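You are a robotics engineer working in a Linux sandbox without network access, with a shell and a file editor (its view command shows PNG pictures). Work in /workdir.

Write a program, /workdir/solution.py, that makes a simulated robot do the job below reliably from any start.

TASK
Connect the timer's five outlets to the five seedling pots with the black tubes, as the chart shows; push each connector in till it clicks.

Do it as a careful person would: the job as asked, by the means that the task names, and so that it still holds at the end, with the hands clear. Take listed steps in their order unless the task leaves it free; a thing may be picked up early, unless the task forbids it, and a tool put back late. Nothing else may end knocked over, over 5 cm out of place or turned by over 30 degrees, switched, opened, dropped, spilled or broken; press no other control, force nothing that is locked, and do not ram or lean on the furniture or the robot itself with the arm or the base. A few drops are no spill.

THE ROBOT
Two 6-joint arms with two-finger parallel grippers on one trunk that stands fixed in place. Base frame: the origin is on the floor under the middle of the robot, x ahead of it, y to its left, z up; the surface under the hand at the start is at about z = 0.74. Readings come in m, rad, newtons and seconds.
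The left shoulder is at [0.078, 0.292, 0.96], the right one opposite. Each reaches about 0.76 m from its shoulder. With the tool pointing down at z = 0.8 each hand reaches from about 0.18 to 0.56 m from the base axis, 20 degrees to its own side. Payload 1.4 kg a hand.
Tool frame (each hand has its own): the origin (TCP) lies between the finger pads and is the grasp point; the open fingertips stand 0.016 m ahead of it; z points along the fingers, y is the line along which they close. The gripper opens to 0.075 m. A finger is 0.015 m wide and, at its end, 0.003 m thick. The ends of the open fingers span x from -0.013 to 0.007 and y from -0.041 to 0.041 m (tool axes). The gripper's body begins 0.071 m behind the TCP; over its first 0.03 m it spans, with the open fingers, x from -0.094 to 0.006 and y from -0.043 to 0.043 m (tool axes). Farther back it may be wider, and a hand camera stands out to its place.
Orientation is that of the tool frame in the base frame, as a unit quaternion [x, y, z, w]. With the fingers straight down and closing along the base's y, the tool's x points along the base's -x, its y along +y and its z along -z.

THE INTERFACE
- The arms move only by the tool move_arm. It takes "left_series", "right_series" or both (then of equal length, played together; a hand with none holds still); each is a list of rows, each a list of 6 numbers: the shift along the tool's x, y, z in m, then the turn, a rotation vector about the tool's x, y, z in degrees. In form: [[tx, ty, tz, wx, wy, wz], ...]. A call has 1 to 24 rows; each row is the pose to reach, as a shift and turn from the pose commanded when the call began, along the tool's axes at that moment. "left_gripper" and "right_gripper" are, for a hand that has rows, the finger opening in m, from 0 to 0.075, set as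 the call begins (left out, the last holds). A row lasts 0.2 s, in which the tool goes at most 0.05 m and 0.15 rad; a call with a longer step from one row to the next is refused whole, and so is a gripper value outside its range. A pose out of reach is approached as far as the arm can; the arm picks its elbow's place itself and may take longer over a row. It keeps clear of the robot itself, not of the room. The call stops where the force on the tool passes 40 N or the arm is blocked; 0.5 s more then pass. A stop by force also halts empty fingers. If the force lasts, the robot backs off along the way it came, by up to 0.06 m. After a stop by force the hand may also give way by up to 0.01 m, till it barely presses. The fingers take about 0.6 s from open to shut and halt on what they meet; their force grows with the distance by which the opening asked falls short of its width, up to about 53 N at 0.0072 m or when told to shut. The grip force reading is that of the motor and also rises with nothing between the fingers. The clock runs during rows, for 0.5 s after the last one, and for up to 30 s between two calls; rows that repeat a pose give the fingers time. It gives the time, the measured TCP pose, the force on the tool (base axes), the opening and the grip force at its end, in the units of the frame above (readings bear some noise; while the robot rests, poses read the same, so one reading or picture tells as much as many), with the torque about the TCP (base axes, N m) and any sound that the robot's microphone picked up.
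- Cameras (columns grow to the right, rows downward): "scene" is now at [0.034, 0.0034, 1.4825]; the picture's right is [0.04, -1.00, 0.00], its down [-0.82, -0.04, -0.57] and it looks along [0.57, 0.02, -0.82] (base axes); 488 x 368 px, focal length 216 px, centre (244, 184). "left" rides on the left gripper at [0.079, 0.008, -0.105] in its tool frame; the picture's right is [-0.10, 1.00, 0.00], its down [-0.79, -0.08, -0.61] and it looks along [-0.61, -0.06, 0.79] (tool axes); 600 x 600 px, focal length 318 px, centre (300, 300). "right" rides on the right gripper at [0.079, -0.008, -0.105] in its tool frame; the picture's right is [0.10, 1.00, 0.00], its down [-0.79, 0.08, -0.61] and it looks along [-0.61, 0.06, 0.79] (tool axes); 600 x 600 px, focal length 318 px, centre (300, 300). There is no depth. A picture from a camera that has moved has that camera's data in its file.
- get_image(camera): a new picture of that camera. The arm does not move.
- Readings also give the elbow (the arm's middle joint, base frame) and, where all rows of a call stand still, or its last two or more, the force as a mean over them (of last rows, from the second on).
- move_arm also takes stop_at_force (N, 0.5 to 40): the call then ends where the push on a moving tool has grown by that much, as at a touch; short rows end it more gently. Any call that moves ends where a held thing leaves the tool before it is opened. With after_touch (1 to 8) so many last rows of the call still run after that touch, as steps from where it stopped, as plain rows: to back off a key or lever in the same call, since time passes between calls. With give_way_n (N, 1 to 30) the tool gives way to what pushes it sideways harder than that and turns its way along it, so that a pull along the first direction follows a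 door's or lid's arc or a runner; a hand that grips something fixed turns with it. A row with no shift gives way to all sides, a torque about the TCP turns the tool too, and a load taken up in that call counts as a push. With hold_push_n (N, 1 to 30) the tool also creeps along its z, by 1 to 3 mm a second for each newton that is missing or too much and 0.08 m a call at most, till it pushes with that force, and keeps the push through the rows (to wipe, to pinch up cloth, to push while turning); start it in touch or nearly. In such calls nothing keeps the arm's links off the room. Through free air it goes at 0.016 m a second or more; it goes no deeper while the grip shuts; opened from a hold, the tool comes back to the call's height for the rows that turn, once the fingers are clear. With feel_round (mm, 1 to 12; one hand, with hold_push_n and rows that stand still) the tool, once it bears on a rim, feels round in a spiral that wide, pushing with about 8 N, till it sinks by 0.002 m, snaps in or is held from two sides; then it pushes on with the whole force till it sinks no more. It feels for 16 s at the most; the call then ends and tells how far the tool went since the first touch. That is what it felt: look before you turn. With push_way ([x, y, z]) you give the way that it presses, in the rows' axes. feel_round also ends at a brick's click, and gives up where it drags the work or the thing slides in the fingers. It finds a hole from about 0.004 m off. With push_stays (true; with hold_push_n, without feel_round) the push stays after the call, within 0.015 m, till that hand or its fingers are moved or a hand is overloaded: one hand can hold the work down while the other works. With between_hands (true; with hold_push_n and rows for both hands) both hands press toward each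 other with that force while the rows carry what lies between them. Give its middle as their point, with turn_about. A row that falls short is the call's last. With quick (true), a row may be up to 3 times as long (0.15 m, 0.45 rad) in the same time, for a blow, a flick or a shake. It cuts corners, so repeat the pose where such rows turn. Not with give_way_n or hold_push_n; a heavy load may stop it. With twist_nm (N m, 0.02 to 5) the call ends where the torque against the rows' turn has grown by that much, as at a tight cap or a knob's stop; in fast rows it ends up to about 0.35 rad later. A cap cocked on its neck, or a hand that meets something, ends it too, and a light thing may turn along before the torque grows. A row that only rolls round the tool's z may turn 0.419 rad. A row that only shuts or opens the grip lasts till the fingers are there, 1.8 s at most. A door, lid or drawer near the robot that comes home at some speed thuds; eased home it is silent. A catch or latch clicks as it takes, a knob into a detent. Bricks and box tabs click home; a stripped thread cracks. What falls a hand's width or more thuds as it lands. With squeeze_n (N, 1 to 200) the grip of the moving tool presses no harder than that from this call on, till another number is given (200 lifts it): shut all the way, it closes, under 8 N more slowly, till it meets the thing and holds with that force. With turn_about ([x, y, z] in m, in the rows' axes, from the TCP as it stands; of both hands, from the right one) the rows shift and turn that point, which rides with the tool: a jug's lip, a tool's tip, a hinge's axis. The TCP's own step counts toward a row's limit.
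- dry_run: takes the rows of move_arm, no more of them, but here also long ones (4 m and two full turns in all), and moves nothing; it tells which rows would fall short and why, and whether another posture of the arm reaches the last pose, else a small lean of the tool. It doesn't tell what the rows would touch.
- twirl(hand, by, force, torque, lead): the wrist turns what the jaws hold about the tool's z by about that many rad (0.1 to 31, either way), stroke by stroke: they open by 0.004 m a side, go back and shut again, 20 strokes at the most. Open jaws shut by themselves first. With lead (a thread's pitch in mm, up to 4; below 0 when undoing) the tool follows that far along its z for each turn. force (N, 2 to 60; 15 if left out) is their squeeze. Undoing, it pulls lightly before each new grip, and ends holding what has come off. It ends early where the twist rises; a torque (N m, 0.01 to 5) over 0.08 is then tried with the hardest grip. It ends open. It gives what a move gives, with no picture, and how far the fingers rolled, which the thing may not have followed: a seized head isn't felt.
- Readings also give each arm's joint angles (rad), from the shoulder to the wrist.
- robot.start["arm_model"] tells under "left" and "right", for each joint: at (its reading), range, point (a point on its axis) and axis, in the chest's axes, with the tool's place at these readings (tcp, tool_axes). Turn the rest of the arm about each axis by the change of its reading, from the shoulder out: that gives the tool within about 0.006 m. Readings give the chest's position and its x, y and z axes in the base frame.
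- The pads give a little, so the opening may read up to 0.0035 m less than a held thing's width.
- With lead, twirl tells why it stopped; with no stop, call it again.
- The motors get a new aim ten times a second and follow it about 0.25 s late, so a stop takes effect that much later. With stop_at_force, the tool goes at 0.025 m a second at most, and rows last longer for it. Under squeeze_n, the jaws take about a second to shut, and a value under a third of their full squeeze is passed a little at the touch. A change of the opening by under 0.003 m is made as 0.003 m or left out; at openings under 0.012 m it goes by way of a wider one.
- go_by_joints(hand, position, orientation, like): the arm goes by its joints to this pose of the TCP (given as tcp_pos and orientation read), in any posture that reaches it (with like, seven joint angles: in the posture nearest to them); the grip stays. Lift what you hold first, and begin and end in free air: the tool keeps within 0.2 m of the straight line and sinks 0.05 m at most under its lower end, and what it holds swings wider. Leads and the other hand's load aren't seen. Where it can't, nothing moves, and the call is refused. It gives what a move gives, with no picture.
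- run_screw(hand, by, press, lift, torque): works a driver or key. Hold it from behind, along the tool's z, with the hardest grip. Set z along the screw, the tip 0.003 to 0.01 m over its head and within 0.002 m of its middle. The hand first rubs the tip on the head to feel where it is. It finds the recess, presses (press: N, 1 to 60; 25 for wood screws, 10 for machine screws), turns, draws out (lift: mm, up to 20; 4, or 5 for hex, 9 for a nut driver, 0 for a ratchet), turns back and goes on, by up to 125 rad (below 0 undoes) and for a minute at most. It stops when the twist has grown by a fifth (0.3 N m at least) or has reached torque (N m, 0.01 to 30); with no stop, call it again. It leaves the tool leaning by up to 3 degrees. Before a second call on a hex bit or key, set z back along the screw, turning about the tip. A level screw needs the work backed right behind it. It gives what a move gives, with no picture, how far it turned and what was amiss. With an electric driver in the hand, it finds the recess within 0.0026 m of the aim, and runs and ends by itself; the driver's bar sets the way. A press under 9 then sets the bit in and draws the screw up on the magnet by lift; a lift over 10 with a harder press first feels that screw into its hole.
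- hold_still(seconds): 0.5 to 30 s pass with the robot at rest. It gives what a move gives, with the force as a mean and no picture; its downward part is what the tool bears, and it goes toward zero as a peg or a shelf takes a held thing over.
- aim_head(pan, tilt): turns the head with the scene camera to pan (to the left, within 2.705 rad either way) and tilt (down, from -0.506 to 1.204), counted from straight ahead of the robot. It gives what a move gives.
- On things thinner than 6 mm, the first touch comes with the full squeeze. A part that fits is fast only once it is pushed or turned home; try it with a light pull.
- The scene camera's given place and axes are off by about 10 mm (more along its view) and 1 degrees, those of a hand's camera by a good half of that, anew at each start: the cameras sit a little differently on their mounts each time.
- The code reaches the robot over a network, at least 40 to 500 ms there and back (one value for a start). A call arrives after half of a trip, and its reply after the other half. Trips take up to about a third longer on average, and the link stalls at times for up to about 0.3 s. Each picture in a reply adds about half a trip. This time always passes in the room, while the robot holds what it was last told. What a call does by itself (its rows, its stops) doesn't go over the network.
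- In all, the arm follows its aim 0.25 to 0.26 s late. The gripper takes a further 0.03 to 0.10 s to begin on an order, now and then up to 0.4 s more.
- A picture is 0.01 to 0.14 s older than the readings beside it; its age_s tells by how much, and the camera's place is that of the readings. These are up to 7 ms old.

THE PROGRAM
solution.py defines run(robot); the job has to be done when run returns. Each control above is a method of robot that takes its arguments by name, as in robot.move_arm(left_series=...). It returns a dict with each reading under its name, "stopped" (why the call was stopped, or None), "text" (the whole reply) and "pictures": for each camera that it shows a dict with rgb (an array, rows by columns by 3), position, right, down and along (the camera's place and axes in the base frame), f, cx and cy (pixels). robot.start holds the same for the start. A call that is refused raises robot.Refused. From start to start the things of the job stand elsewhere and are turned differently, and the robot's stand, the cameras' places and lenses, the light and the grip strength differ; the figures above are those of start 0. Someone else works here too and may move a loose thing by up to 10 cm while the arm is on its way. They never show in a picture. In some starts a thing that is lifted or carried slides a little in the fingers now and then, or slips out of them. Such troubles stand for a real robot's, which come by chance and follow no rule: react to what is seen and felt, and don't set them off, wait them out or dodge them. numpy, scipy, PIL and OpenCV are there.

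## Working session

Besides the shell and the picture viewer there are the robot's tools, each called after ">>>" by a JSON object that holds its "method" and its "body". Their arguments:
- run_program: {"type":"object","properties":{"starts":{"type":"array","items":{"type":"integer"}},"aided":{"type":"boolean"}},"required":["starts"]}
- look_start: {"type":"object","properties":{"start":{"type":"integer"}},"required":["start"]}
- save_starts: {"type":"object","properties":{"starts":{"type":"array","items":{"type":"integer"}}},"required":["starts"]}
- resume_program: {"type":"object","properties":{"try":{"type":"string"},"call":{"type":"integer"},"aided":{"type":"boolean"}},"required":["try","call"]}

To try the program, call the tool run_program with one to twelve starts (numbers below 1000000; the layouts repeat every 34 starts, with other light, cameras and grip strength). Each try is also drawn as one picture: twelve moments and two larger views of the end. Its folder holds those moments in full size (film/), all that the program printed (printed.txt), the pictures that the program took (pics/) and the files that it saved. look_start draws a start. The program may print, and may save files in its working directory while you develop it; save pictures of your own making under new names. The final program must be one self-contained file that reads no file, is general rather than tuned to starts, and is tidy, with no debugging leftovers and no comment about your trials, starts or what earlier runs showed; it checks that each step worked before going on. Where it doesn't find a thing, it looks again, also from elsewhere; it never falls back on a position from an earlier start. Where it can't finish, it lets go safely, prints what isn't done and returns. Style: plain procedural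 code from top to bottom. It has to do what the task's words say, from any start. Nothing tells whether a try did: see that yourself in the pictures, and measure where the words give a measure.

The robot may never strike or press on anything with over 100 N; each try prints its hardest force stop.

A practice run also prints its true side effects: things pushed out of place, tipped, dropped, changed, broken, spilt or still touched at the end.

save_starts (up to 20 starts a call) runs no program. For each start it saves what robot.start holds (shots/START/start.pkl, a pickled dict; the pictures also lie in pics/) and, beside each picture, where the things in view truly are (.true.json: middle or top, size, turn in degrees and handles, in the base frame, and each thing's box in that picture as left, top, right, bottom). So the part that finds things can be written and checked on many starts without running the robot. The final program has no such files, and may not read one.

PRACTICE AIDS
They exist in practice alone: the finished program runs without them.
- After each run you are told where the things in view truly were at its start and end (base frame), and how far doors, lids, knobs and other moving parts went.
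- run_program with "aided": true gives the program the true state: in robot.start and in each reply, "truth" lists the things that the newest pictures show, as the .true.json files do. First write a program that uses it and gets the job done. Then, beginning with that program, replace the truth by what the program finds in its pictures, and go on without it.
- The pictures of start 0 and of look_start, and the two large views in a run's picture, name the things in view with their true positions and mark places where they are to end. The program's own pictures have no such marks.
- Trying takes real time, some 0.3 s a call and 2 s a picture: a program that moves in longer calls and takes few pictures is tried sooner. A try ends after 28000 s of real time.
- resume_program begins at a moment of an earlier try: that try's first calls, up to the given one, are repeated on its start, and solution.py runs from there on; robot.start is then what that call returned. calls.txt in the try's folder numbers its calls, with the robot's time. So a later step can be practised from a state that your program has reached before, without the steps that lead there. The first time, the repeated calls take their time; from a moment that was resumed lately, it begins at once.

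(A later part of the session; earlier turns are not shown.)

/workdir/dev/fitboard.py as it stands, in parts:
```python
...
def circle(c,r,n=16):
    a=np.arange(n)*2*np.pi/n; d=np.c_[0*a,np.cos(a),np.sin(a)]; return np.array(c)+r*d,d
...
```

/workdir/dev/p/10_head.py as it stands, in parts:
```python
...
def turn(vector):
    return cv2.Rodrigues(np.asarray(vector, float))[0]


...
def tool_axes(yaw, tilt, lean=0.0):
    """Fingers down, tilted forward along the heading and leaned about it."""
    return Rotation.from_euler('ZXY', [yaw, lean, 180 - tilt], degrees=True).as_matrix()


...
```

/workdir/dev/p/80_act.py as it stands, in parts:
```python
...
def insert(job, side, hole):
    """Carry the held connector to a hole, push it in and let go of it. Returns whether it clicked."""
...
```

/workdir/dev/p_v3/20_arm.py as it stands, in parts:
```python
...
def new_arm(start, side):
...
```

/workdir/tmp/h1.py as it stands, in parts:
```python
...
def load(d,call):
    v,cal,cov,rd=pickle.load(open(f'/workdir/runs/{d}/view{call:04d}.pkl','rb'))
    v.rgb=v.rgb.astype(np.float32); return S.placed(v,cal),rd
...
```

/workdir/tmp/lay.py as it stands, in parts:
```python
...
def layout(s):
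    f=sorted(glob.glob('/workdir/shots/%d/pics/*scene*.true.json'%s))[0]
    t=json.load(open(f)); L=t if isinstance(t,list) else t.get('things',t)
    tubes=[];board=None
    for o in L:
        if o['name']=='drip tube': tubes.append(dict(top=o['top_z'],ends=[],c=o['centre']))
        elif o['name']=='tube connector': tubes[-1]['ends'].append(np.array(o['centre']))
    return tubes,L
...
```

```bash
cd /workdir && cat dev/p/80_act.py
```

```text
# ---------------------------------------------------------------- taking hold

def holding(job, side):
    """Whether a hand still has the connector that it took."""
    if side in job.holds and job.reading[side + '_opening'] < 0.009:
        job.loose[side] = SimpleNamespace(centre=hand_pose(job, side)[0], yaw=job.holds.pop(side).lying.yaw)
        note('   LOST', side)  #D
    return side in job.holds


def make_room(job, side, place):
    """Move the other hand outward if it is over the place where this hand is to work."""
    other = OTHER[side]
    position, axes = hand_pose(job, other)
    short = 0.24 - (position[1] - place[1]) * OUTWARD[other]
    if short > 0.02:
        move(job, {other: [(position + short * OUTWARD[other] * LEFT, axes)]})


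def survey(job):
    """Look down on the table with both hands: which connectors are still plugged in, and which lie free."""
    move(job, {side: overhead(job, side) for side in SIDES}, WIDE, rest=1)
    job.above = {side: register(job, take_picture(job, side)) for side in SIDES}
    for side, view in job.above.items():
        corner = on_board(job, [-0.02, 0.15 + 0.24 * OUTWARD[side], LYING_Z - job.cal[2]])
        table = rectify(view, view.rgb, corner, -0.004 * FORWARD, -0.004 * LEFT, (60, 75))
        if table.any(2).mean() > 0.3:
            view.arm.gray = np.median(table[table.any(2)], axis=0)
        classify(view)
    note('   seated', {hole: [round(seated(job, view, hole), 2) for view in job.above.values()] for hole in job.plugged})  #D
    for hole in list(job.plugged):
        if max(seated(job, view, hole) for view in job.above.values()) < 0.3:
            job.plugged.remove(hole)
            job.expected[hole] = SimpleNamespace(centre=on_board(job, HOLES[hole] - 0.03 * FORWARD), yaw=0.0)
    job.free = merge([c for view in job.above.values() for c in find_connectors(job, view)])
    note('SURVEY', len(job.free), 't', job.reading['time_s'], 'plugged', job.plugged, [describe(job, c) for c in job.free])  #D


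def pick(job, connector, grasp):
    """Close in on a connector with the hand's camera and shut the fingers on it. Returns it as last seen, or None."""
    side, target = grasp.side, connector
    note('PICK', describe(job, connector), side, grasp.twist, grasp.tilt, grasp.lean, 'call', job.calls)  #D
    make_room(job, side, connector.centre)
    for _ in range(3):
        position, axes = grasp_pose(connector, grasp)
        if collides(job, position, axes, grasp.opening, 0.001):
            return None
        move(job, {side: transit(job, side, position + 0.075 * UP, axes)}, grasp.opening, rest=1)
        sightings = find_connectors(job, register(job, take_picture(job, side)), connector.centre)
        sightings = [c for c in sightings if min(job.free, key=lambda old: difference(old, c)) is target]
        seen = min(sightings, key=lambda c: difference(c, connector), default=None)
        note('   hover', seen and (describe(job, seen), mm(seen.centre - connector.centre), round(seen.score, 2)), 'call', job.calls)  #D
        if seen is None or difference(seen, connector) > 0.045:
            return None
        settled, connector = difference(seen, connector) < 0.015, seen
        if settled:
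            break
    position, axes = grasp_pose(connector, grasp)
    if np.linalg.norm(hand_pose(job, side)[0] - position - 0.075 * UP) > 0.03:
        return None
    if not move(job, {side: [(position + 0.025 * UP, axes)]}, speed=0.02, free=False):
        return None
    press = np.clip(connector.centre[2] - LYING_Z, 0, 0.003)
    for height in (0.016, 0.009, 0.003, -0.002 - press):
        if hand_pose(job, side)[0][2] > position[2] + height + 0.022 or not steer(job, side, position + height * UP, axes):
            return None
    opening = set_grip(job, side, 0.0)
    note('   grip', opening, 'at', mm((hand_pose(job, side)[0] - position) @ connector_axes(connector.yaw)))  #D
    return connector if opening > 0.009 else None


def inspect(hold, view):
    """Find the held nipple's tip in the tool frame; it is None if the connector does not sit well enough for pushing.

    A tail that stands high was lifted by its tube while the nose lay on the table.
    """
    position, axes = grasp_pose(SimpleNamespace(centre=np.zeros(3), yaw=0.0), SimpleNamespace(twist=0, tilt=TILT, lean=0))
    centre = hold.ahead * FORWARD - position
    (aside, above), score = find_root(view, view.tcp + view.tool @ (centre @ axes), view.tool @ axes.T)
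    note('   held ahead', mm(hold.ahead), 'aside', mm(aside), 'above', mm(above), 'score', round(score, 2), 'call', view.call)  #D
    rise = min(above, 0.0015 - above)
    sound = score > 0.45 and abs(aside) < 0.0019 and -0.0041 < above < 0.0045 and abs(hold.ahead) < 0.006
    hold.tip, hold.droop = (centre + [NOSE, 0, rise]) @ axes if sound else None, np.degrees((above - rise) / (2 * NOSE))


def let_go(job, side, opening=0.03):
    job.holds.pop(side, None)
    set_grip(job, side, opening)
    position, axes = hand_pose(job, side)
    away = -0.025 if from_board(job, position)[0] > -0.05 else 0.0
    move(job, {side: [(position + [away, 0, 0.035], axes), (position + [away, 0, 0.07], axes)]}, speed=0.025, free=False)


def take(job, connector, grasp):
    """Pick a connector up. Its hold has a tip only if it is fit for pushing home. Returns whether it is held."""
    side, lying = grasp.side, pick(job, connector, grasp)
    job.tried.append((connector.centre, grasp))
    if lying is None:
        let_go(job, side)
        return False
    tcp, tool = pose = hand_pose(job, side)
    ahead = (grasp_pose(lying, grasp)[0] - tcp) @ heading(lying.yaw)
    hold = job.holds[side] = SimpleNamespace(lying=lying, pose=pose, ahead=ahead, tip=None)
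    move(job, {side: [(tcp + 0.025 * UP, tool)]}, speed=0.02, free=False, rest=1)
    if holding(job, side) and grasp.firm and job.reading[side + '_opening'] < 0.0138:
        inspect(hold, placed(take_picture(job, side), job.cal))
    return holding(job, side)


def tug(job, side):
    """Pull the held end outward till the other hand sees a connector follow, if possible to an open place. Returns it."""
    watcher, sightings = OTHER[side], []
    move(job, {watcher: overhead(job, watcher)}, WIDE, rest=1)
    view = classify(register(job, take_picture(job, watcher)))
    position, axes = hand_pose(job, side)
    for _ in range(7):
        x = np.clip(job.cal[0] - 0.14, position[0] - 0.04, position[0])
        outward = np.array([x, position[1] + 0.05 * OUTWARD[side], max(position[2], 0.83)])
        position = outward if solve(job, side, outward, axes)[1] < 0.01 else position + 0.09 * UP
        if position[2] > 1.1 or not move(job, {side: [(position, axes)]}, speed=0.02, rest=1) or not holding(job, side):
            break
        last, view = view, register(job, take_picture(job, watcher))
        job.above[watcher], job.free = view, find_connectors(job, view)
        movers = [c for c in job.free if last.orange[c.pixels[:, 1], c.pixels[:, 0]].mean() < 0.45
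                  and abs(np.linalg.norm(c.centre - position) - SPAN + 0.05) < 0.09]
        note('   tug', mm(from_board(job, position)), [(describe(job, c), round(np.linalg.norm(c.centre - position), 3)) for c in movers], len(job.free))  #D
        if movers:
            sightings.append(min(movers, key=lambda c: abs(np.linalg.norm(c.centre - position) - SPAN)))
            if len(sightings) == 3 or (sightings[-1].clutter < 0.35 and find_grasp(job, sightings[-1], [watcher], FIRM_GRASPS)):
                return sightings[-1]
    return min(job.free, key=lambda c: difference(c, sightings[-1]), default=None) if sightings else None


def spread(job, gap):
    """Hold both ends this far apart over the table, turned as they were picked up."""
    left, right = (hand_pose(job, side)[0] for side in SIDES)
    middle = np.array([np.clip((left[0] + right[0]) / 2, 0.24, job.cal[0] - 0.09), np.clip((left[1] + right[1]) / 2, -0.1, 0.1), 0.85])
    way = np.array([np.clip(left[0] - right[0], -0.06, 0.06) / SPAN, 1, 0])
    routes = {side: [(np.r_[position[0], position[1] - 0.02 * OUTWARD[side], 0.85], hand_pose(job, side)[1])][:int(position[2] < 0.82)]
              + [(middle + OUTWARD[side] * gap / 2 * way, job.holds[side].pose[1])] for side, position in zip(SIDES, (left, right))}
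    move(job, routes, speed=0.02, free=False, rest=1)
    return all([holding(job, side) for side in SIDES])


def joined(job):
    """Draw the two held ends lightly apart: if they belong to one tube, that holds the hands back."""
    if not spread(job, SPAN - 0.04) or not spread(job, SPAN + 0.05):
        return False
    gap = np.linalg.norm(hand_pose(job, 'left')[0] - hand_pose(job, 'right')[0])
    note('   JOINED gap', mm(gap), job.reading['left_wrist_force'], job.reading['right_wrist_force'])  #D
    return spread(job, SPAN - 0.04) and gap < SPAN + 0.03


def lay_down(job, side, sides, anchor=None):
    """Lay the held connector where one of these hands can take it well. anchor is the hole that has its other end."""
    here, here_axes = hand_pose(job, side)
    if anchor is not None:
        pivot, length = on_board(job, HOLES[anchor] - 0.13 * FORWARD), 0.4
    elif holding(job, OTHER[side]):
        pivot, length = hand_pose(job, OTHER[side])[0], SPAN - 0.02
    else:
        pivot, length = here - SPAN * heading(job.holds[side].lying.yaw), SPAN + 0.02
    spot, position, axes = choose_spot(job, side, sides, pivot, length)
    note('   lay down at', describe(job, spot))  #D
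    make_room(job, side, position)
    height = max(here[2], 0.83 if np.linalg.norm(position - here) > 0.08 else 0.78)
    clear = min(here[0], job.cal[0] - 0.06)
    move(job, {side: [(np.r_[here[:2], max(here[2], 0.78)], here_axes), (np.r_[clear, here[1], height], here_axes),
                      (np.r_[position[:2], height], axes), (position + 0.001 * UP, axes)]}, speed=0.025, free=False)
    if holding(job, side):
        job.loose[side] = spot
    let_go(job, side)


def secure(job, connector, grasp):
    """Take a connector; while it does not sit well, lay it in a better place and take it again. Returns whether it is held."""
    side = grasp.side
    for regrip in range(3):
        if not grasp or not take(job, connector, grasp) or job.holds[side].tip is not None or regrip == 2:
            break
        lay_down(job, side, [side])
        job.free = [c for c in job.free if c is not connector] + [job.loose[side]]
        connector = job.loose[side]
        grasp = find_grasp(job, connector, [side], FIRM_GRASPS)
    return holding(job, side)


# ---------------------------------------------------------------- plugging in

def nose_place(job, side, hole):
    """Where the held nipple's tip is, measured from a hole."""
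    tcp, tool = hand_pose(job, side)
    return from_board(job, tcp + tool @ job.holds[side].tip) - HOLES[hole]


def nose_pose(job, side, hole, *place):
    """The hand's pose that puts the held nipple's tip at this place, square to the board."""
    axes = tool_axes(np.degrees(job.cal[3]), TILT + job.holds[side].droop)
    return on_board(job, HOLES[hole] + place) - axes @ job.holds[side].tip, axes


def nose_jacobian(job, side):
    jacobian = kinematics(job.arms[side], joints(job, side))[2]
    jacobian[:3] += np.cross(jacobian[3:].T, hand_pose(job, side)[1] @ job.holds[side].tip).T
    return jacobian


def relax(job, side):
    play(job, {side: [joints(job, side) - job.arms[side].lag.mean(0)]})


def slide(job, side, hole, places, push):
    """Lead the nipple's tip through places while it bears on the board with a push (N)."""
    arm, q, path = job.arms[side], joints(job, side), []
    load = push @ nose_jacobian(job, side)[:3] / STIFFNESS
    for place in places:
        last, q = q, solve(job, side, *nose_pose(job, side, hole, *place), q)[0]
        path.append(q + load - arm.lag.mean(0) + np.tanh((q - last) / 0.002) * (arm.lag[0] - arm.lag[1]) / 2)
    return play(job, {side: path}, speed=0.025)


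def seek(job, side, hole, lift):
    """Stroke up and down over the hole with a light push, a little more to the side each time, till the nipple is caught."""
    light, dither = 3.0, 0.0025
    if not move(job, {side: [nose_pose(job, side, hole, x, 0, lift - SIGHT * x) for x in (-0.022, -0.012)]}, speed=0.02, free=False):
        return False
    if not move(job, {side: [nose_pose(job, side, hole, 0.001, 0, lift)]}, speed=0.005, free=False):
        return False
    play(job, {side: [job.arms[side].command + light * nose_jacobian(job, side)[0] / STIFFNESS] * 2}, speed=0.015)
    places, drag, sideways = [nose_place(job, side, hole)], 0.25 * light, 0.0
    level = lift - SIGHT * places[0][0]
    way = 1 if places[0][2] < level else -1
    note('   touch', mm(places[0]), 'light', light, 'dither', mm(dither), 'level', mm(level))  #D
    for aside in SEARCH * OUTWARD[side]:
        if places[-1][0] > min(0.004 + places[0][0], 0.01) + 0.002 or abs(places[-1][2] - level) > 0.009:
            return False
        goal = np.array([places[-1][0], aside, level + 0.0033 * way])
        path = np.linspace(places[-1], goal, 10 if dither else 6)
        path[1:-1] += dither * np.array([[0, np.cos(k * np.pi / 2), np.sin(k * np.pi / 2)] for k in range(len(path) - 2)])
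        if not slide(job, side, hole, path, np.array([light, sideways, drag * way])):
            return False
        places.append(nose_place(job, side, hole))
        note('   stroke', mm(goal[1:]), 'drag', round(drag, 1), 'side', round(sideways, 1), '->', mm(places[-1]))  #D
        if len(places) > 2 and drag > 2.2 and abs(places[-1][2] - places[-2][2]) < 0.003:
            return np.abs(places[-1][1:] - [0, level]).max() < 0.0055
        drag = np.clip(drag + 280 * way * (goal[2] - places[-1][2]), 0, 2.6)
        sideways, way = np.clip(sideways + 120 * (aside - places[-1][1]), -1.2, 1.2), -way
    return False


def push_home(job, side, hole):
    """Push firmly, rocking the connector about its tip, and harder as long as it is on its way in. Returns whether it clicked."""
    start, jacobian = nose_place(job, side, hole), nose_jacobian(job, side)
    rest = solve(job, side, *nose_pose(job, side, hole, *start), joints(job, side))[0] - job.arms[side].lag.mean(0)
    newton = np.linalg.solve(jacobian, np.r_[0.0006 * FORWARD, 0, 0, 0]) + jacobian[0] / STIFFNESS
    rocking = [np.linalg.solve(jacobian, 0.05 * np.array([0, 0, 0, 0, np.cos(a), np.sin(a)])) for a in np.arange(6) * np.pi / 3]
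    job.heard = ''
    for force in (16, 19, 24):
        path = [rest + force * newton + rock for rock in rocking] + [rest + force * newton, rest + 4 * newton]
        done, shift = play(job, {side: path}, speed=0.03), nose_place(job, side, hole) - start
        note('   push', force, mm(shift), job.heard, job.reading[side + '_opening'], done)  #D
        if 'snap' in job.heard or not done or np.linalg.norm(shift[1:]) > 0.005 or not 0.0017 < shift[0] < 0.012:
            break
    return 'snap' in job.heard


def carry(job, side, hole):
    """Bring the held connector in front of a hole; the other hand comes along if it holds the tube's other end.

    The hands go near the board before they turn, so that the tube's bow sweeps nothing off the table.
    """
    goals = {side: nose_pose(job, side, hole, -0.04, -0.032 * OUTWARD[side], 0.85 - job.cal[2] - HOLES[hole, 2])}
    (place, axes), other = goals[side], OTHER[side]
    if holding(job, other):
        square = job.holds[other].tip is not None
        goals[other] = place + [-0.01, 0.32 * OUTWARD[other], 0.01], axes if square else hand_pose(job, other)[1]
    else:
        make_room(job, side, place)
    routes = {}
    for hand, goal in goals.items():
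        here, here_axes = hand_pose(job, hand)
        routes[hand] = [(np.r_[min(here[0], place[0]), here[1], max(here[2], 0.85)], here_axes),
                        (np.r_[place[0] - 0.01, 0.75 * here[1] + 0.25 * goal[0][1], goal[0][2]], here_axes), goal]
    return move(job, routes, speed=0.03)


def insert(job, side, hole):
    """Carry the held connector to a hole, push it in and let go of it. Returns whether it clicked."""
    note('INSERT', side, hole, 't', job.reading['time_s'], 'call', job.calls)  #D
    hold = job.holds[side]
    if not carry(job, side, hole):
        return False
    for beside, lift in ((0.021, 0.0), (0.025, -0.0025), (0.019, 0.0025), (0.023, 0.0)):
        route = [nose_pose(job, side, hole, -0.025, -(beside + extra) * OUTWARD[side], 0.013) for extra in (0.009, 0)]
        if not move(job, {side: route}, speed=0.03, rest=1) or not holding(job, side):
            return False
        view = register(job, take_picture(job, side))
        inspect(hold, view)
        if hold.tip is None:
            return False
        if hole in view.holes:
            clicked = seek(job, side, hole, lift) and push_home(job, side, hole)
            relax(job, side)
            if clicked:
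                job.plugged.add(hole)
                let_go(job, side, 0.025)
                return True
            if not holding(job, side):
                return False
            move(job, {side: [nose_pose(job, side, hole, -0.022, *nose_place(job, side, hole)[1:])]}, speed=0.01, free=False)
    return False
```

```bash
cd /workdir && cat dev/x_hang.py; cat dev/x_dry.py; cat dev/lg.sh; cat tmp/hv.py; cat dev/draw.py; cat tmp/lay.py
```

```text
def probe(job, label):
    t = job.robot.get_image(camera='scene').get('truth') or []
    job.calls += 1
    cs = [np.array(o['centre']) for o in t if o['name'] == 'tube connector']
    yaws = [o.get('yaw') for o in t if o['name'] == 'tube connector']
    old = getattr(job, 'old', [])
    note('PROBE', label, [(tuple((1000 * (c - [*job.cal[:2], 0.74])).round().astype(int).tolist()), y) for c, y in zip(cs, yaws) if all(np.linalg.norm(c - o) > 0.004 for o in old)])
    job.old = cs + [o for o in old]

HANG = 0.515

def raised(job, side, place):
    arm = job.arms[side]
    way = (place - arm.chest - arm.points[1])[:2]
    yaw = np.degrees(np.arctan2(way[1], way[0]))
    return np.r_[place[:2], TABLE_Z + HANG] + 0.03 * heading(yaw), tool_axes(yaw, 105)

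def draw_out(job, side):
    here, axes = hand_pose(job, side)
    out = OUTWARD[side]
    x = np.clip(here[0], 0.25, job.cal[0] - 0.07)
    y = job.cal[1] + out * max(0.55, out * (here[1] - job.cal[1]))
    move(job, {side: [(np.r_[x, here[1] + 0.05 * out, 0.80], axes), (np.r_[x, y, 0.81], tool_axes(90 * out, TILT))]}, speed=0.03, free=False)
    probe(job, 'out')
    move(job, {side: [raised(job, side, np.r_[x, y + 0.03 * out, 0])]}, speed=0.03, free=False)
    probe(job, 'hang')

def pay_out(job, side, spot, hole):
    way = np.sign(spot[1] - on_board(job, HOLES[hole])[1])
    top, top_axes = raised(job, side, spot + 0.03 * way * LEFT)
    goal, goal_axes = nose_pose(job, side, hole, -0.04, -0.032 * OUTWARD[side], 0.85 - job.cal[2] - HOLES[hole, 2])
    move(job, {side: [(top, top_axes)]}, speed=0.03, free=False)
    probe(job, 'top')
    route, swing = [], turn_vector(goal_axes @ top_axes.T)
    for k in np.linspace(0, 1, 7)[1:]:
        chord = top + k * (goal - top) - spot
        length = (1 - k) * np.linalg.norm(top - spot) + k * np.linalg.norm(goal - spot)
        route.append((spot + chord * length / np.linalg.norm(chord), turn(k * swing) @ top_axes))
    move(job, {side: route[:3]}, speed=0.03, free=False)
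    probe(job, 'half')
    move(job, {side: route[3:]}, speed=0.03, free=False)
    probe(job, 'down')

def connect_all(job):
    survey(job); probe(job, 'start')
    for outlet in (3, 1, 0, 2, 4):
        socket = job.partner[outlet]
        side = 'left' if HOLES[socket, 1] > 0 else 'right'
        if side not in job.hands[outlet]: continue
        for _ in range(3):
            options = sorted([c for c in job.free if nearer_hand(c) == side and c.clutter < 0.3 and not attempts(job, c.centre, 0.01)], key=lambda c: OUTWARD[side] * c.centre[1])
            c, g = next(((c, g) for c in options for g in [find_grasp(job, c, [side], FIRM_GRASPS)] if g), (None, None))
            if c is None: break
            if take(job, c, g):
                if job.holds[side].tip is not None: break
                move(job, {side: [job.holds[side].pose]}, speed=0.02, free=False); let_go(job, side)
        if not holding(job, side): continue
        draw_out(job, side)
        spot = on_board(job, HOLES[outlet] + [-0.12, OUTWARD[side] * (0.38 if outlet == 2 else 0.43), 0]); spot[2] = LYING_Z
        note('SPOT', mm(spot - job.cal[:3]))
        pay_out(job, side, spot, outlet)
        ok = insert(job, side, outlet)
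        if not ok: let_go(job, side)
        probe(job, 'in')
        survey(job)
        if ok:
            job.expected[socket] = SimpleNamespace(centre=spot, yaw=90.0 * OUTWARD[side])
            for _ in range(3):
                if socket not in job.plugged:
                    finish_line(job, socket); survey(job)
            probe(job, 'done')
def run(robot):
    job = new_job(robot)
    move(job, {side: parking(job, side) for side in SIDES}, WIDE)
    out = []
    side = 'left'; arm = job.arms[side]
    move(job, {side: [(np.array([0.36, 0.25, 0.95]), tool_axes(0, 20))]})
    rng = np.random.default_rng(0)
    while len(out) < 420:
        p = np.array([rng.uniform(0.16, 0.34), rng.uniform(-0.25, 0.6), 0.755])
        yaw, tilt, lean = rng.choice([90, 90, -90]) + rng.uniform(-50, 50), rng.choice([36, 36, 12]), rng.choice([0, 0, -14, 14])
        axes = tool_axes(yaw, tilt, lean)
        q, e = solve(job, side, p, axes)
        if e > 0.002: continue
        origin, frame, _ = kinematics(arm, arm.command)
        rows = []
        for pos in (np.r_[p[:2], 0.88], p):
            rows.append([*map(float, (pos - origin) @ frame), *map(float, np.degrees(turn_vector(frame.T @ axes)))])
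        try: text = robot.dry_run(left_series=rows)['text']
        except robot.Refused as r: text = 'REF ' + str(r)
        out.append((p, yaw, tilt, lean, q, text))
    pickle.dump(out, open('dry.pkl', 'wb'))
#!/bin/bash
# usage: lg.sh rundir
grep -v -E "^   (moved|holes|absorbed|tips)" /workdir/runs/$1/log.txt | sed -e 's/np.float64//g; s/array//g; s/namespace//g; s/  */ /g' | cut -c1-${2:-230}
import sys; sys.path.insert(0,'/workdir/dev'); sys.path.insert(0,'/workdir/tmp')
from draw import *
import glob,re
def setup(r,c):
    v,cal,cov,rd=pickle.load(open('/workdir/runs/%s/view%04d.pkl'%(r,c),'rb')); v.rgb=v.rgb.astype(np.float32)
    job=NS(cal=cal,cov=cov,plugged=set(),reading=rd)
    S.note=lambda *a:None
    v=S.register(job,v)
    return job,v
if __name__=='__main__':
  ims=[]
  for r,c,p in [('020_start0',210,(-152,175)),('020_start1',257,(-191,-261)),('020_start1',271,(-157,-65)),('020_start5',57,(-138,-261)),('020_start0',280,(-222,14)),('020_start2',103,(-171,109)),('021_start0',44,(-151,222)),('021_start5',269,(-111,-272))]:
    job,v=setup(r,c); near=S.on_board(job,[p[0]/1000,p[1]/1000,-0.029])
    f=S.find_connectors(job,v,near)
    print(r,c,p,v.arm.gray.round(),[(S.describe(job,x),round(x.score,2),round(x.spill,2)) for x in f])
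    box=around(v,near,60)
    im=outline(v,f,box,2.6 if 0 else 3); 
    o=cv2.resize(np.dstack([v.orange,v.orange*0.6,1-v.lit])[box[1]:box[3],box[0]:box[2]]*255,None,fx=3,fy=3)[::-1,::-1].astype(np.uint8)
    ims+=[im[30:-30,30:-30],o[30:-30,30:-30]]
  sheet(ims,4)
import sys,pickle,numpy as np,cv2
sys.path.insert(0,'/workdir/dev'); import build; S=build.load()
from types import SimpleNamespace as NS
from PIL import Image
def outline(v,fits,box=None,k=4,roll=0,label=True):
    x0,y0,x1,y1=box or (0,0,600,600)
    im=cv2.resize(np.clip(v.rgb,0,255).astype(np.uint8)[y0:y1,x0:x1],None,fx=k,fy=k,interpolation=cv2.INTER_CUBIC)
    a=np.radians(roll+np.arange(0,360,60))
    for f in fits:
        for rings in (S.BODY,S.NIPPLE):
            p=np.array([[s,r*np.cos(t),r*np.sin(t)] for s,r in rings for t in a])
            c=(S.project(v,f.centre+p@f.axes.T)-[x0,y0]+0.5)*k-0.5
            cv2.polylines(im,[(cv2.convexHull(c.astype(np.float32))*16).astype(np.int32)],True,(0,255,255),1,cv2.LINE_AA,4)
    return np.ascontiguousarray(im[::-1,::-1])
def around(v,p,r):
    c=np.clip(S.project(v,p).round().astype(int),r,600-r); return (c[0]-r,c[1]-r,c[0]+r,c[1]+r)
def sheet(ims,cols,path='/workdir/tmp/a.png'):
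    h=max(i.shape[0] for i in ims); w=max(i.shape[1] for i in ims); rows=-(-len(ims)//cols)
    out=np.zeros((rows*h,cols*w,3),np.uint8)
    for n,i in enumerate(ims): out[n//cols*h:n//cols*h+i.shape[0],n%cols*w:n%cols*w+i.shape[1]]=i
    Image.fromarray(out).save(path)
import json,glob,numpy as np
def layout(s):
    f=sorted(glob.glob('/workdir/shots/%d/pics/*scene*.true.json'%s))[0]
    t=json.load(open(f)); L=t if isinstance(t,list) else t.get('things',t)
    tubes=[];board=None
    for o in L:
        if o['name']=='drip tube': tubes.append(dict(top=o['top_z'],ends=[],c=o['centre']))
        elif o['name']=='tube connector': tubes[-1]['ends'].append(np.array(o['centre']))
    return tubes,L
if __name__=='__main__':
  for s in range(34):
    T,L=layout(s); cr=[]
    for i in range(len(T)):
        for j in range(i):
            if len(T[i]['ends'])<2 or len(T[j]['ends'])<2: continue
            def x(t,y):
                a,b=t['ends']; return a[0]+(b[0]-a[0])*(y-a[1])/(b[1]-a[1])
            lo=max(min(e[1] for e in T[k]['ends']) for k in (i,j)); hi=min(max(e[1] for e in T[k]['ends']) for k in (i,j))
            d=[x(T[i],y)-x(T[j],y) for y in (lo,hi)]
            if d[0]*d[1]<0 : cr.append('%d/%d(%d,%d)'%(j,i,d[0]*1000,d[1]*1000))
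    print(s,len(T),[int(t['top']*1000-740) for t in T],[int(1000*np.linalg.norm(t['ends'][0]-t['ends'][1])) if len(t['ends'])==2 else -1 for t in T],cr)
```

```bash
cd /workdir && cat > tmp/dry.py <<'E'
import pickle,numpy as np,collections,re
D=pickle.load(open('/workdir/runs/022_start2/dry.pkl','rb'))
c=collections.Counter(re.sub(r'[-\d.]+','#',d[5])[:200] for d in D)
for k,v in c.most_common(): print(v,repr(k))
E
python3 tmp/dry.py
```

```text
258 'every row is in reach'
76 "left hand would fall short: row # (row #: the arm would meet the robot's body; short by # m and # rad; no clear posture reaches the last pose from here; it does with the tool turned by [#, #, #] rad a"
62 "left hand would fall short: row # (row #: the arm would meet the robot's body; short by # m and # rad; no clear posture reaches the last pose from here)"
14 "left hand would fall short: row #, # (row #: the arm would meet the robot's body; short by # m and # rad; no clear posture reaches the last pose from here)"
4 "left hand would fall short: row #, # (row #: the arm can't take that pose from this posture; short by # m and # rad; another posture of the arm reaches the last pose)"
2 'left hand would fall short: row # (row #: joint # at its end (# is at the shoulder); short by # m and # rad; another posture of the arm reaches the last pose)'
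1 'left hand would fall short: row #, # (row #: joint # at its end (# is at the shoulder); short by # m and # rad; another posture of the arm reaches the last pose)'
1 "left hand would fall short: row # (row #: the arm would meet the robot's body; short by # m and # rad; another posture of the arm reaches the last pose)"
1 "left hand would fall short: row # (row #: the arm can't take that pose from this posture; short by # m and # rad; another posture of the arm reaches the last pose)"
1 'left hand would fall short: row #, # (row #: joint # at its end (# is at the shoulder); short by # m and # rad; no clear posture reaches the last pose from here; it does with the tool turned by [#, #,'
```

```bash
cd /workdir && cat > tmp/dry.py <<'E'
import sys; sys.path.insert(0,'/workdir/dev')
from draw import *
import re
D=pickle.load(open('/workdir/runs/022_start2/dry.pkl','rb'))
st=pickle.load(open('/workdir/shots/2/start.pkl','rb'))
arm=S.new_arm(st,'left')
print(arm.points, arm.axes, arm.limits, arm.tcp)
def pts(q):
    axes, points, rotation, origin = np.zeros((6, 3)), np.zeros((6, 3)), np.eye(3), arm.chest
    for j in range(6):
        axes[j], points[j] = rotation @ arm.axes[j], rotation @ arm.points[j] + origin
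        rotation = rotation @ S.turn(arm.axes[j] * (q[j] - arm.zero[j]))
        origin = points[j] - rotation @ arm.points[j]
    return points
rows=[]
for p,yaw,tilt,lean,q,t in D:
    bad='body' in t
    if not bad and 'every' not in t: continue
    rows.append((bad,p,yaw,tilt,lean,q,pts(q),S.tool_axes(yaw,tilt,lean),t))
# scatter plots
im=np.full((900,1500,3),255,np.uint8)
def dot(ox,oy,a,b,bad,s=900):
    cv2.circle(im,(int(ox+a*s),int(oy-b*s)),3,(255,0,0) if bad else (0,150,0),-1)
for bad,p,yaw,tilt,lean,q,P,ax,t in rows:
    dot(30,600,p[0],p[1],bad)
    dot(420,600,P[3][0],P[3][1],bad)
    dot(800,600,P[4][0],P[4][1],bad)
    dot(1150,600,P[5][0],P[5][1],bad)
for ox in (30,420,800,1150):
    cv2.line(im,(ox,0),(ox,900),(0,0,0)); cv2.line(im,(ox,600),(ox+300,600),(0,0,0))
    for k in range(1,4): cv2.line(im,(ox+90*k,0),(ox+90*k,900),(220,220,220))
for k in range(-3,7): cv2.line(im,(0,600-90*k),(1500,600-90*k),(220,220,220))
Image.fromarray(im).save('/workdir/tmp/a.png')
pickle.dump(rows,open('/workdir/tmp/dryrows.pkl','wb'))
E
python3 tmp/dry.py
```

```text
[[ 0.06    0.3    -0.0409]
 [ 0.08    0.2998  0.    ]
 [ 0.1009  0.2997  0.2632]
 [ 0.3491  0.2981  0.308 ]
 [ 0.3891  0.2979  0.2343]
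 [ 0.3498  0.2985  0.1988]] [[ 0.      0.     -1.    ]
 [ 0.0063  1.      0.    ]
 [ 0.0063  1.      0.    ]
 [ 0.0063  1.      0.    ]
 [ 1.     -0.0063  0.0068]
 [-0.0068 -0.0103  0.9999]] [[-2.5831 -1.5359  0.0349 -1.5359  0.0349 -2.0595]
 [ 3.0194  2.0595  3.0543  1.5359  3.1067  2.0595]] [0.3067 0.3005 0.0675]
```

View /workdir/tmp/a.png

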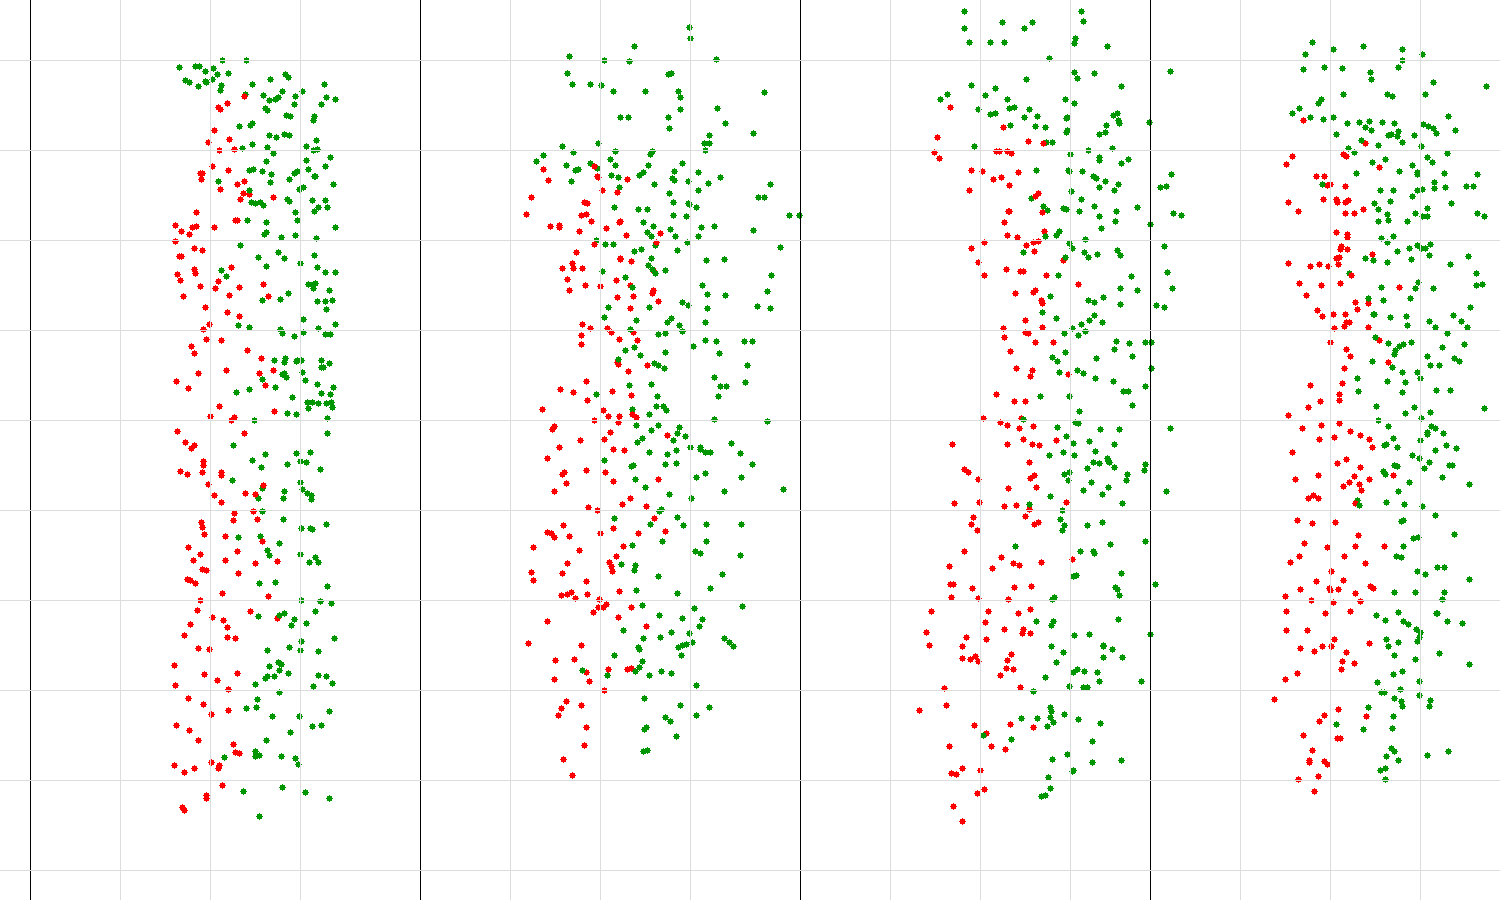

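```bash
cd /workdir && cat > tmp/dry2.py <<'E'
import sys; sys.path.insert(0,'/workdir/dev')
from draw import *
rows=pickle.load(open('/workdir/tmp/dryrows.pkl','rb'))
bad=np.array([r[0] for r in rows])
def feats(r):
    _,p,yaw,tilt,lean,q,P,ax,t=r
    return p+np.vstack([S.HAND,[[0,0.04,0],[0,-0.04,0]]])@ax.T
best=[]
for zt in np.arange(0.76,1.05,0.02):
  for yt in (0.45,0.5,0.52,0.55,0.6):
    m=np.array([min([x for x,y,z in feats(r) if z<zt and abs(y)<yt]+[9]) for r in rows])
    for xt in np.arange(0.1,0.26,0.005):
        best.append((int(((m<xt)!=bad).sum()),round(zt,2),yt,round(xt,3),int((bad&(m>=xt)).sum())))
print(sorted(best)[:12])
m=np.array([feats(r)[:,0].min() for r in rows])
for r,mm_ in sorted(zip(rows,m),key=lambda a:a[1]):
    if r[1][1]<0.5 and ((r[0] and mm_>0.165) or (not r[0] and mm_<0.18)): print(r[0],r[1].round(3),round(r[2]),r[3],r[4],round(mm_,3),r[6][3].round(3),r[5].round(2), r[8][28:130] if r[0] else '')
E
python3 tmp/dry2.py | cut -c1-230
```

```text
[(14, np.float64(0.86), 0.45, np.float64(0.17), 6), (17, np.float64(0.86), 0.45, np.float64(0.165), 13), (19, np.float64(0.84), 0.45, np.float64(0.17), 14), (20, np.float64(0.88), 0.45, np.float64(0.17), 6), (20, np.float64(0.9), 
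False [0.21  0.465 0.755] -50 36 -14 0.102 [0.215 0.565 0.977] [-1.04  0.56  2.2   0.82  1.06 -1.95] 
False [0.244 0.455 0.755] -44 36 14 0.108 [0.168 0.465 0.984] [-0.99  0.28  2.67  0.09  0.91 -1.81] 
False [0.234 0.445 0.755] -44 36 -14 0.117 [0.231 0.536 0.98 ] [-0.94  0.52  2.27  0.69  0.98 -1.74] 
False [0.213 0.367 0.755] -48 12 -14 0.13 [0.261 0.394 0.995] [-0.44  0.29  2.57  0.45  1.3  -1.27] 
False [ 0.25  -0.168  0.755] -73 36 14 0.148 [ 0.181 -0.078  0.97 ] [ 1.26  0.81  1.74 -0.06  1.76 -0.15] 
False [0.283 0.121 0.755] 56 36 -14 0.157 [0.216 0.091 0.985] [0.93 0.43 2.41 0.31 2.24 1.98] 
False [0.248 0.478 0.755] 75 12 -14 0.157 [0.198 0.48  0.993] [-0.92  0.31  2.55 -0.01  1.43  0.44] 
False [0.28  0.25  0.755] 58 36 -14 0.157 [0.196 0.228 0.981] [ 0.49  0.19  2.85 -0.2   2.18  1.49] 
False [ 0.277 -0.017  0.755] -46 12 14 0.16 [ 0.249 -0.043  0.995] [1.07 0.74 1.77 0.5  1.86 0.23] 
False [0.259 0.476 0.755] 140 12 0 0.161 [0.254 0.483 1.001] [-0.76  0.38  2.37  0.41  1.78  1.68] 
False [0.241 0.421 0.755] 130 12 14 0.163 [0.283 0.466 0.993] [-0.64  0.44  2.33  0.63  1.76  1.63] 
False [0.262 0.162 0.755] -50 12 0 0.165 [0.255 0.164 0.999] [ 0.61  0.31  2.5   0.13  1.52 -0.26] 
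False [0.234 0.394 0.755] -68 12 0 0.166 [0.238 0.387 1.001] [-0.45  0.2   2.66  0.3   1.36 -1.65] 
True [0.231 0.422 0.755] 113 36 0 0.167 [0.26  0.366 0.989] [-0.32  0.29  2.62  0.3   2.2   1.68] row 2 (row 2: the arm would meet the robot's body; short by 0.024 m and 0.0 rad; no clear posture reac
False [0.258 0.147 0.755] -43 12 -14 0.167 [0.282 0.177 0.995] [ 0.5   0.37  2.43  0.19  1.29 -0.19] 
False [ 0.216 -0.174  0.755] -132 36 -14 0.168 [ 0.285 -0.151  0.984] [ 1.11  1.18  0.94  0.98  0.9  -1.1 ] 
True [ 0.22  -0.099  0.755] -87 36 0 0.168 [0.199 0.    0.977] [ 1.14  0.62  2.09 -0.16  1.35 -0.32] row 2 (row 2: the arm would meet the robot's body; short by 0.077 m and 0.0 rad; no clear posture reac
True [ 0.229 -0.17   0.755] -106 36 0 0.168 [ 0.231 -0.077  0.98 ] [ 1.15  0.84  1.64  0.15  1.18 -0.6 ] row 2 (row 2: the arm would meet the robot's body; short by 0.024 m and 0.0 rad; no clear posture reac
False [ 0.263 -0.156  0.755] -61 36 0 0.168 [ 0.216 -0.062  0.975] [ 1.16  0.79  1.76 -0.04  1.63  0.08] 
False [0.263 0.371 0.755] 61 36 0 0.168 [0.205 0.314 0.984] [-0.1   0.15  2.88 -0.28  2.08  0.88] 
True [0.219 0.32  0.755] 90 36 0 0.169 [0.231 0.254 0.988] [0.26 0.21 2.75 0.36 2.18 1.88] row 2 (row 2: the arm would meet the robot's body; short by 0.078 m and 0.0 rad; no clear posture reac
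True [0.227 0.088 0.755] -98 36 0 0.17 [0.215 0.167 0.984] [ 0.71  0.3   2.65 -0.17  1.05 -0.9 ] row 2 (row 2: the arm would meet the robot's body; short by 0.029 m and 0.0 rad; no clear posture reac
False [0.283 0.379 0.755] 51 36 0 0.171 [0.209 0.325 0.98 ] [-0.17  0.19  2.86 -0.41  1.97  0.62] 
False [0.263 0.487 0.755] 75 12 -14 0.171 [0.212 0.49  0.993] [-0.9   0.35  2.48  0.02  1.44  0.46] 
False [0.263 0.408 0.755] 126 12 0 0.172 [0.26  0.416 1.001] [-0.52  0.29  2.53  0.35  1.78  1.68] 
False [0.264 0.055 0.755] -42 12 -14 0.172 [0.286 0.091 0.994] [0.74 0.51 2.19 0.22 1.33 0.07] 
True [ 0.229 -0.043  0.755] -98 36 0 0.172 [0.218 0.049 0.98 ] [ 1.01  0.53  2.25 -0.14  1.18 -0.6 ] row 2 (row 2: the arm would meet the robot's body; short by 0.02 m and 0.0 rad; no clear posture reach
False [0.254 0.381 0.755] -87 12 14 0.173 [0.203 0.365 0.995] [-0.43  0.11  2.83  0.05  1.29 -1.95] 
False [0.3   0.456 0.755] 55 36 -14 0.173 [0.196 0.4   0.969] [-0.64  0.31  2.8  -0.64  1.57  0.41] 
False [0.294 0.293 0.755] 42 36 14 0.173 [0.264 0.226 0.984] [0.35 0.33 2.59 0.08 2.23 0.95] 
False [0.278 0.334 0.755] 52 36 14 0.174 [0.26  0.263 0.984] [0.18 0.3  2.65 0.06 2.23 0.96] 
False [0.226 0.172 0.755] 66 12 14 0.175 [0.285 0.152 0.993] [0.58 0.42 2.37 0.63 1.74 1.74] 
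True [0.227 0.096 0.755] -91 36 0 0.176 [0.205 0.178 0.983] [ 0.7   0.27  2.71 -0.27  1.1  -0.78] row 2 (row 2: the arm would meet the robot's body; short by 0.024 m and 0.0 rad; no clear posture reac
False [0.244 0.477 0.755] 124 36 0 0.176 [0.282 0.427 0.989] [-0.52  0.4   2.43  0.37  2.2   1.66] 
False [0.229 0.231 0.755] 83 12 0 0.177 [0.233 0.238 1.001] [0.34 0.16 2.72 0.31 1.78 1.79] 
False [ 0.279 -0.174  0.755] -73 36 14 0.178 [ 0.208 -0.084  0.969] [ 1.2   0.86  1.66 -0.03  1.73 -0.2 ] 
False [0.316 0.431 0.755] 41 36 -14 0.178 [0.206 0.395 0.969] [-0.58  0.32  2.78 -0.61  1.46  0.26] 
False [0.273 0.236 0.755] 62 36 0 0.179 [0.247 0.179 0.989] [0.57 0.32 2.57 0.32 2.2  1.67] 
False [0.218 0.36  0.755] 88 36 14 0.18 [0.273 0.296 0.982] [0.02 0.33 2.61 0.44 2.2  1.56] 
```

```bash
cd /workdir && cat > tmp/reach.py <<'E'
import sys; sys.path.insert(0,'/workdir/dev'); sys.path.insert(0,'/workdir/tmp')
from draw import *
from lay import layout
T,L=layout(0)
print([(o['name'],o['centre']) for o in L if 'tube' not in o['name']])
E
python3 tmp/reach.py | cut -c1-1500; ls tmp | tr '\n' ' '
```

```text
[]
a.png ba.pkl ba2.pkl brow.pkl dry.py dry2.py dryrows.pkl e1.py e2.py fronts.pkl h1.py h2.py h3.py h4.py h5.py hv.py ins.py lay.py log.txt pk.py pk2.py reach.py scenes0.png scenes12.png scenes16.png scenes24.png scenes4.png scenes8.png show.py t1.py t10.py t11.py t12.py t13.py t14.py t15.py t2.py t3.py t4.py t5.py t6.py t7.py t8.py t9.py tracks.pkl 
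```

```bash
cd /workdir && ls shots/0 shots/0/pics; for f in shots/0/pics/*.true.json; do python3 - <<E
import json
t=json.load(open('$f')); L=t if isinstance(t,list) else t.get('things',t)
print('$f',[(o['name'],o.get('centre')) for o in L if 'tube' not in o['name']], len(L))
E
done | cut -c1-900; cat tmp/t9.py | head -40; grep -h HANDS runs/*/log.txt | sort | uniq | cut -c1-200
```

```text
shots/0:
pics
start.pkl

shots/0/pics:
000_left.json
000_left.png
000_left.true.json
000_right.json
000_right.png
000_right.true.json
000_scene.json
000_scene.png
000_scene.true.json
shots/0/pics/000_left.true.json [] 15
shots/0/pics/000_right.true.json [] 15
shots/0/pics/000_scene.true.json [] 15
import sys,re; sys.path.insert(0,'/workdir/dev')
from draw import *
def load(d,call):
    v,cal,cov,r=pickle.load(open('/workdir/runs/%s/view%04d.pkl'%(d,call),'rb')); v.rgb=v.rgb.astype(np.float32); return S.placed(v,cal),cal,cov,r
if __name__=='__main__':
  ims=[]
  for d in ('016_start0','016_start2','016_start23'):
    calls=[int(x) for x in re.findall(r'held .* call (\d+)',open('runs/%s/log.txt'%d).read())]
    for c in calls[:4]:
        v,cal,cov,r=load(d,c); h=S.usual_hold(); S.classify(v,0.55)
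        f=S.fit_connector(v,v.tcp+v.tool@h.centre,v.tool@h.axes,[0.002, 0.0007, 0.002, 0.05, 0.03],30.)
        ims.append(outline(v,[f],around(v,f.centre,36),5,30))
  sheet(ims,4)
HANDS ['l', 'l', 'lr', 'lr', 'lr', 'l', 'l', 'lr', 'r', 'r'] [ 0.5524  0.0875  0.7754 -0.0099]
HANDS ['l', 'l', 'lr', 'lr', 'lr', 'l', 'l', 'lr', 'r', 'r'] [ 0.5528  0.0879  0.7755 -0.0094]
HANDS ['l', 'lr', 'lr', 'lr', 'lr', 'l', 'l', 'lr', 'r', 'r'] [0.4978 0.0952 0.7752 0.0107]
HANDS ['l', 'lr', 'lr', 'lr', 'lr', 'l', 'l', 'lr', 'r', 'r'] [0.498  0.0955 0.7752 0.0108]
HANDS ['l', 'lr', 'lr', 'lr', 'lr', 'l', 'l', 'lr', 'r', 'r'] [0.4983 0.0947 0.7752 0.0098]
HANDS ['l', 'lr', 'lr', 'lr', 'lr', 'l', 'l', 'lr', 'r', 'r'] [0.5059 0.0968 0.7754 0.0149]
HANDS ['lr', 'lr', 'lr', 'lr', 'lr', 'l', 'l', 'lr', 'r', 'r'] [0.5166 0.0413 0.7751 0.0015]
HANDS ['lr', 'lr', 'lr', 'lr', 'lr', 'l', 'l', 'lr', 'r', 'r'] [0.5167 0.0416 0.7754 0.0015]
HANDS ['lr', 'lr', 'lr', 'lr', 'lr', 'l', 'lr', 'r', 'r', 'r'] [ 0.4627 -0.0634  0.7752 -0.0086]
HANDS ['lr', 'lr', 'lr', 'lr', 'lr', 'l', 'lr', 'r', 'r', 'r'] [ 0.4633 -0.0628  0.7752 -0.0076]
HANDS ['lr', 'lr', 'lr', 'lr', 'lr', 'l', 'lr', 'r', 'r', 'r'] [ 0.4633 -0.0633  0.7751 -0.008 ]
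HANDS ['lr', 'lr', 'lr', 'lr', 'lr', 'l', 'lr', 'r', 'r', 'r'] [ 0.51   -0.0621  0.7752  0.0002]
HANDS ['lr', 'lr', 'lr', 'lr', 'lr', 'l', 'lr', 'r', 'r', 'r'] [ 0.51   -0.0622  0.7752  0.0002]
```

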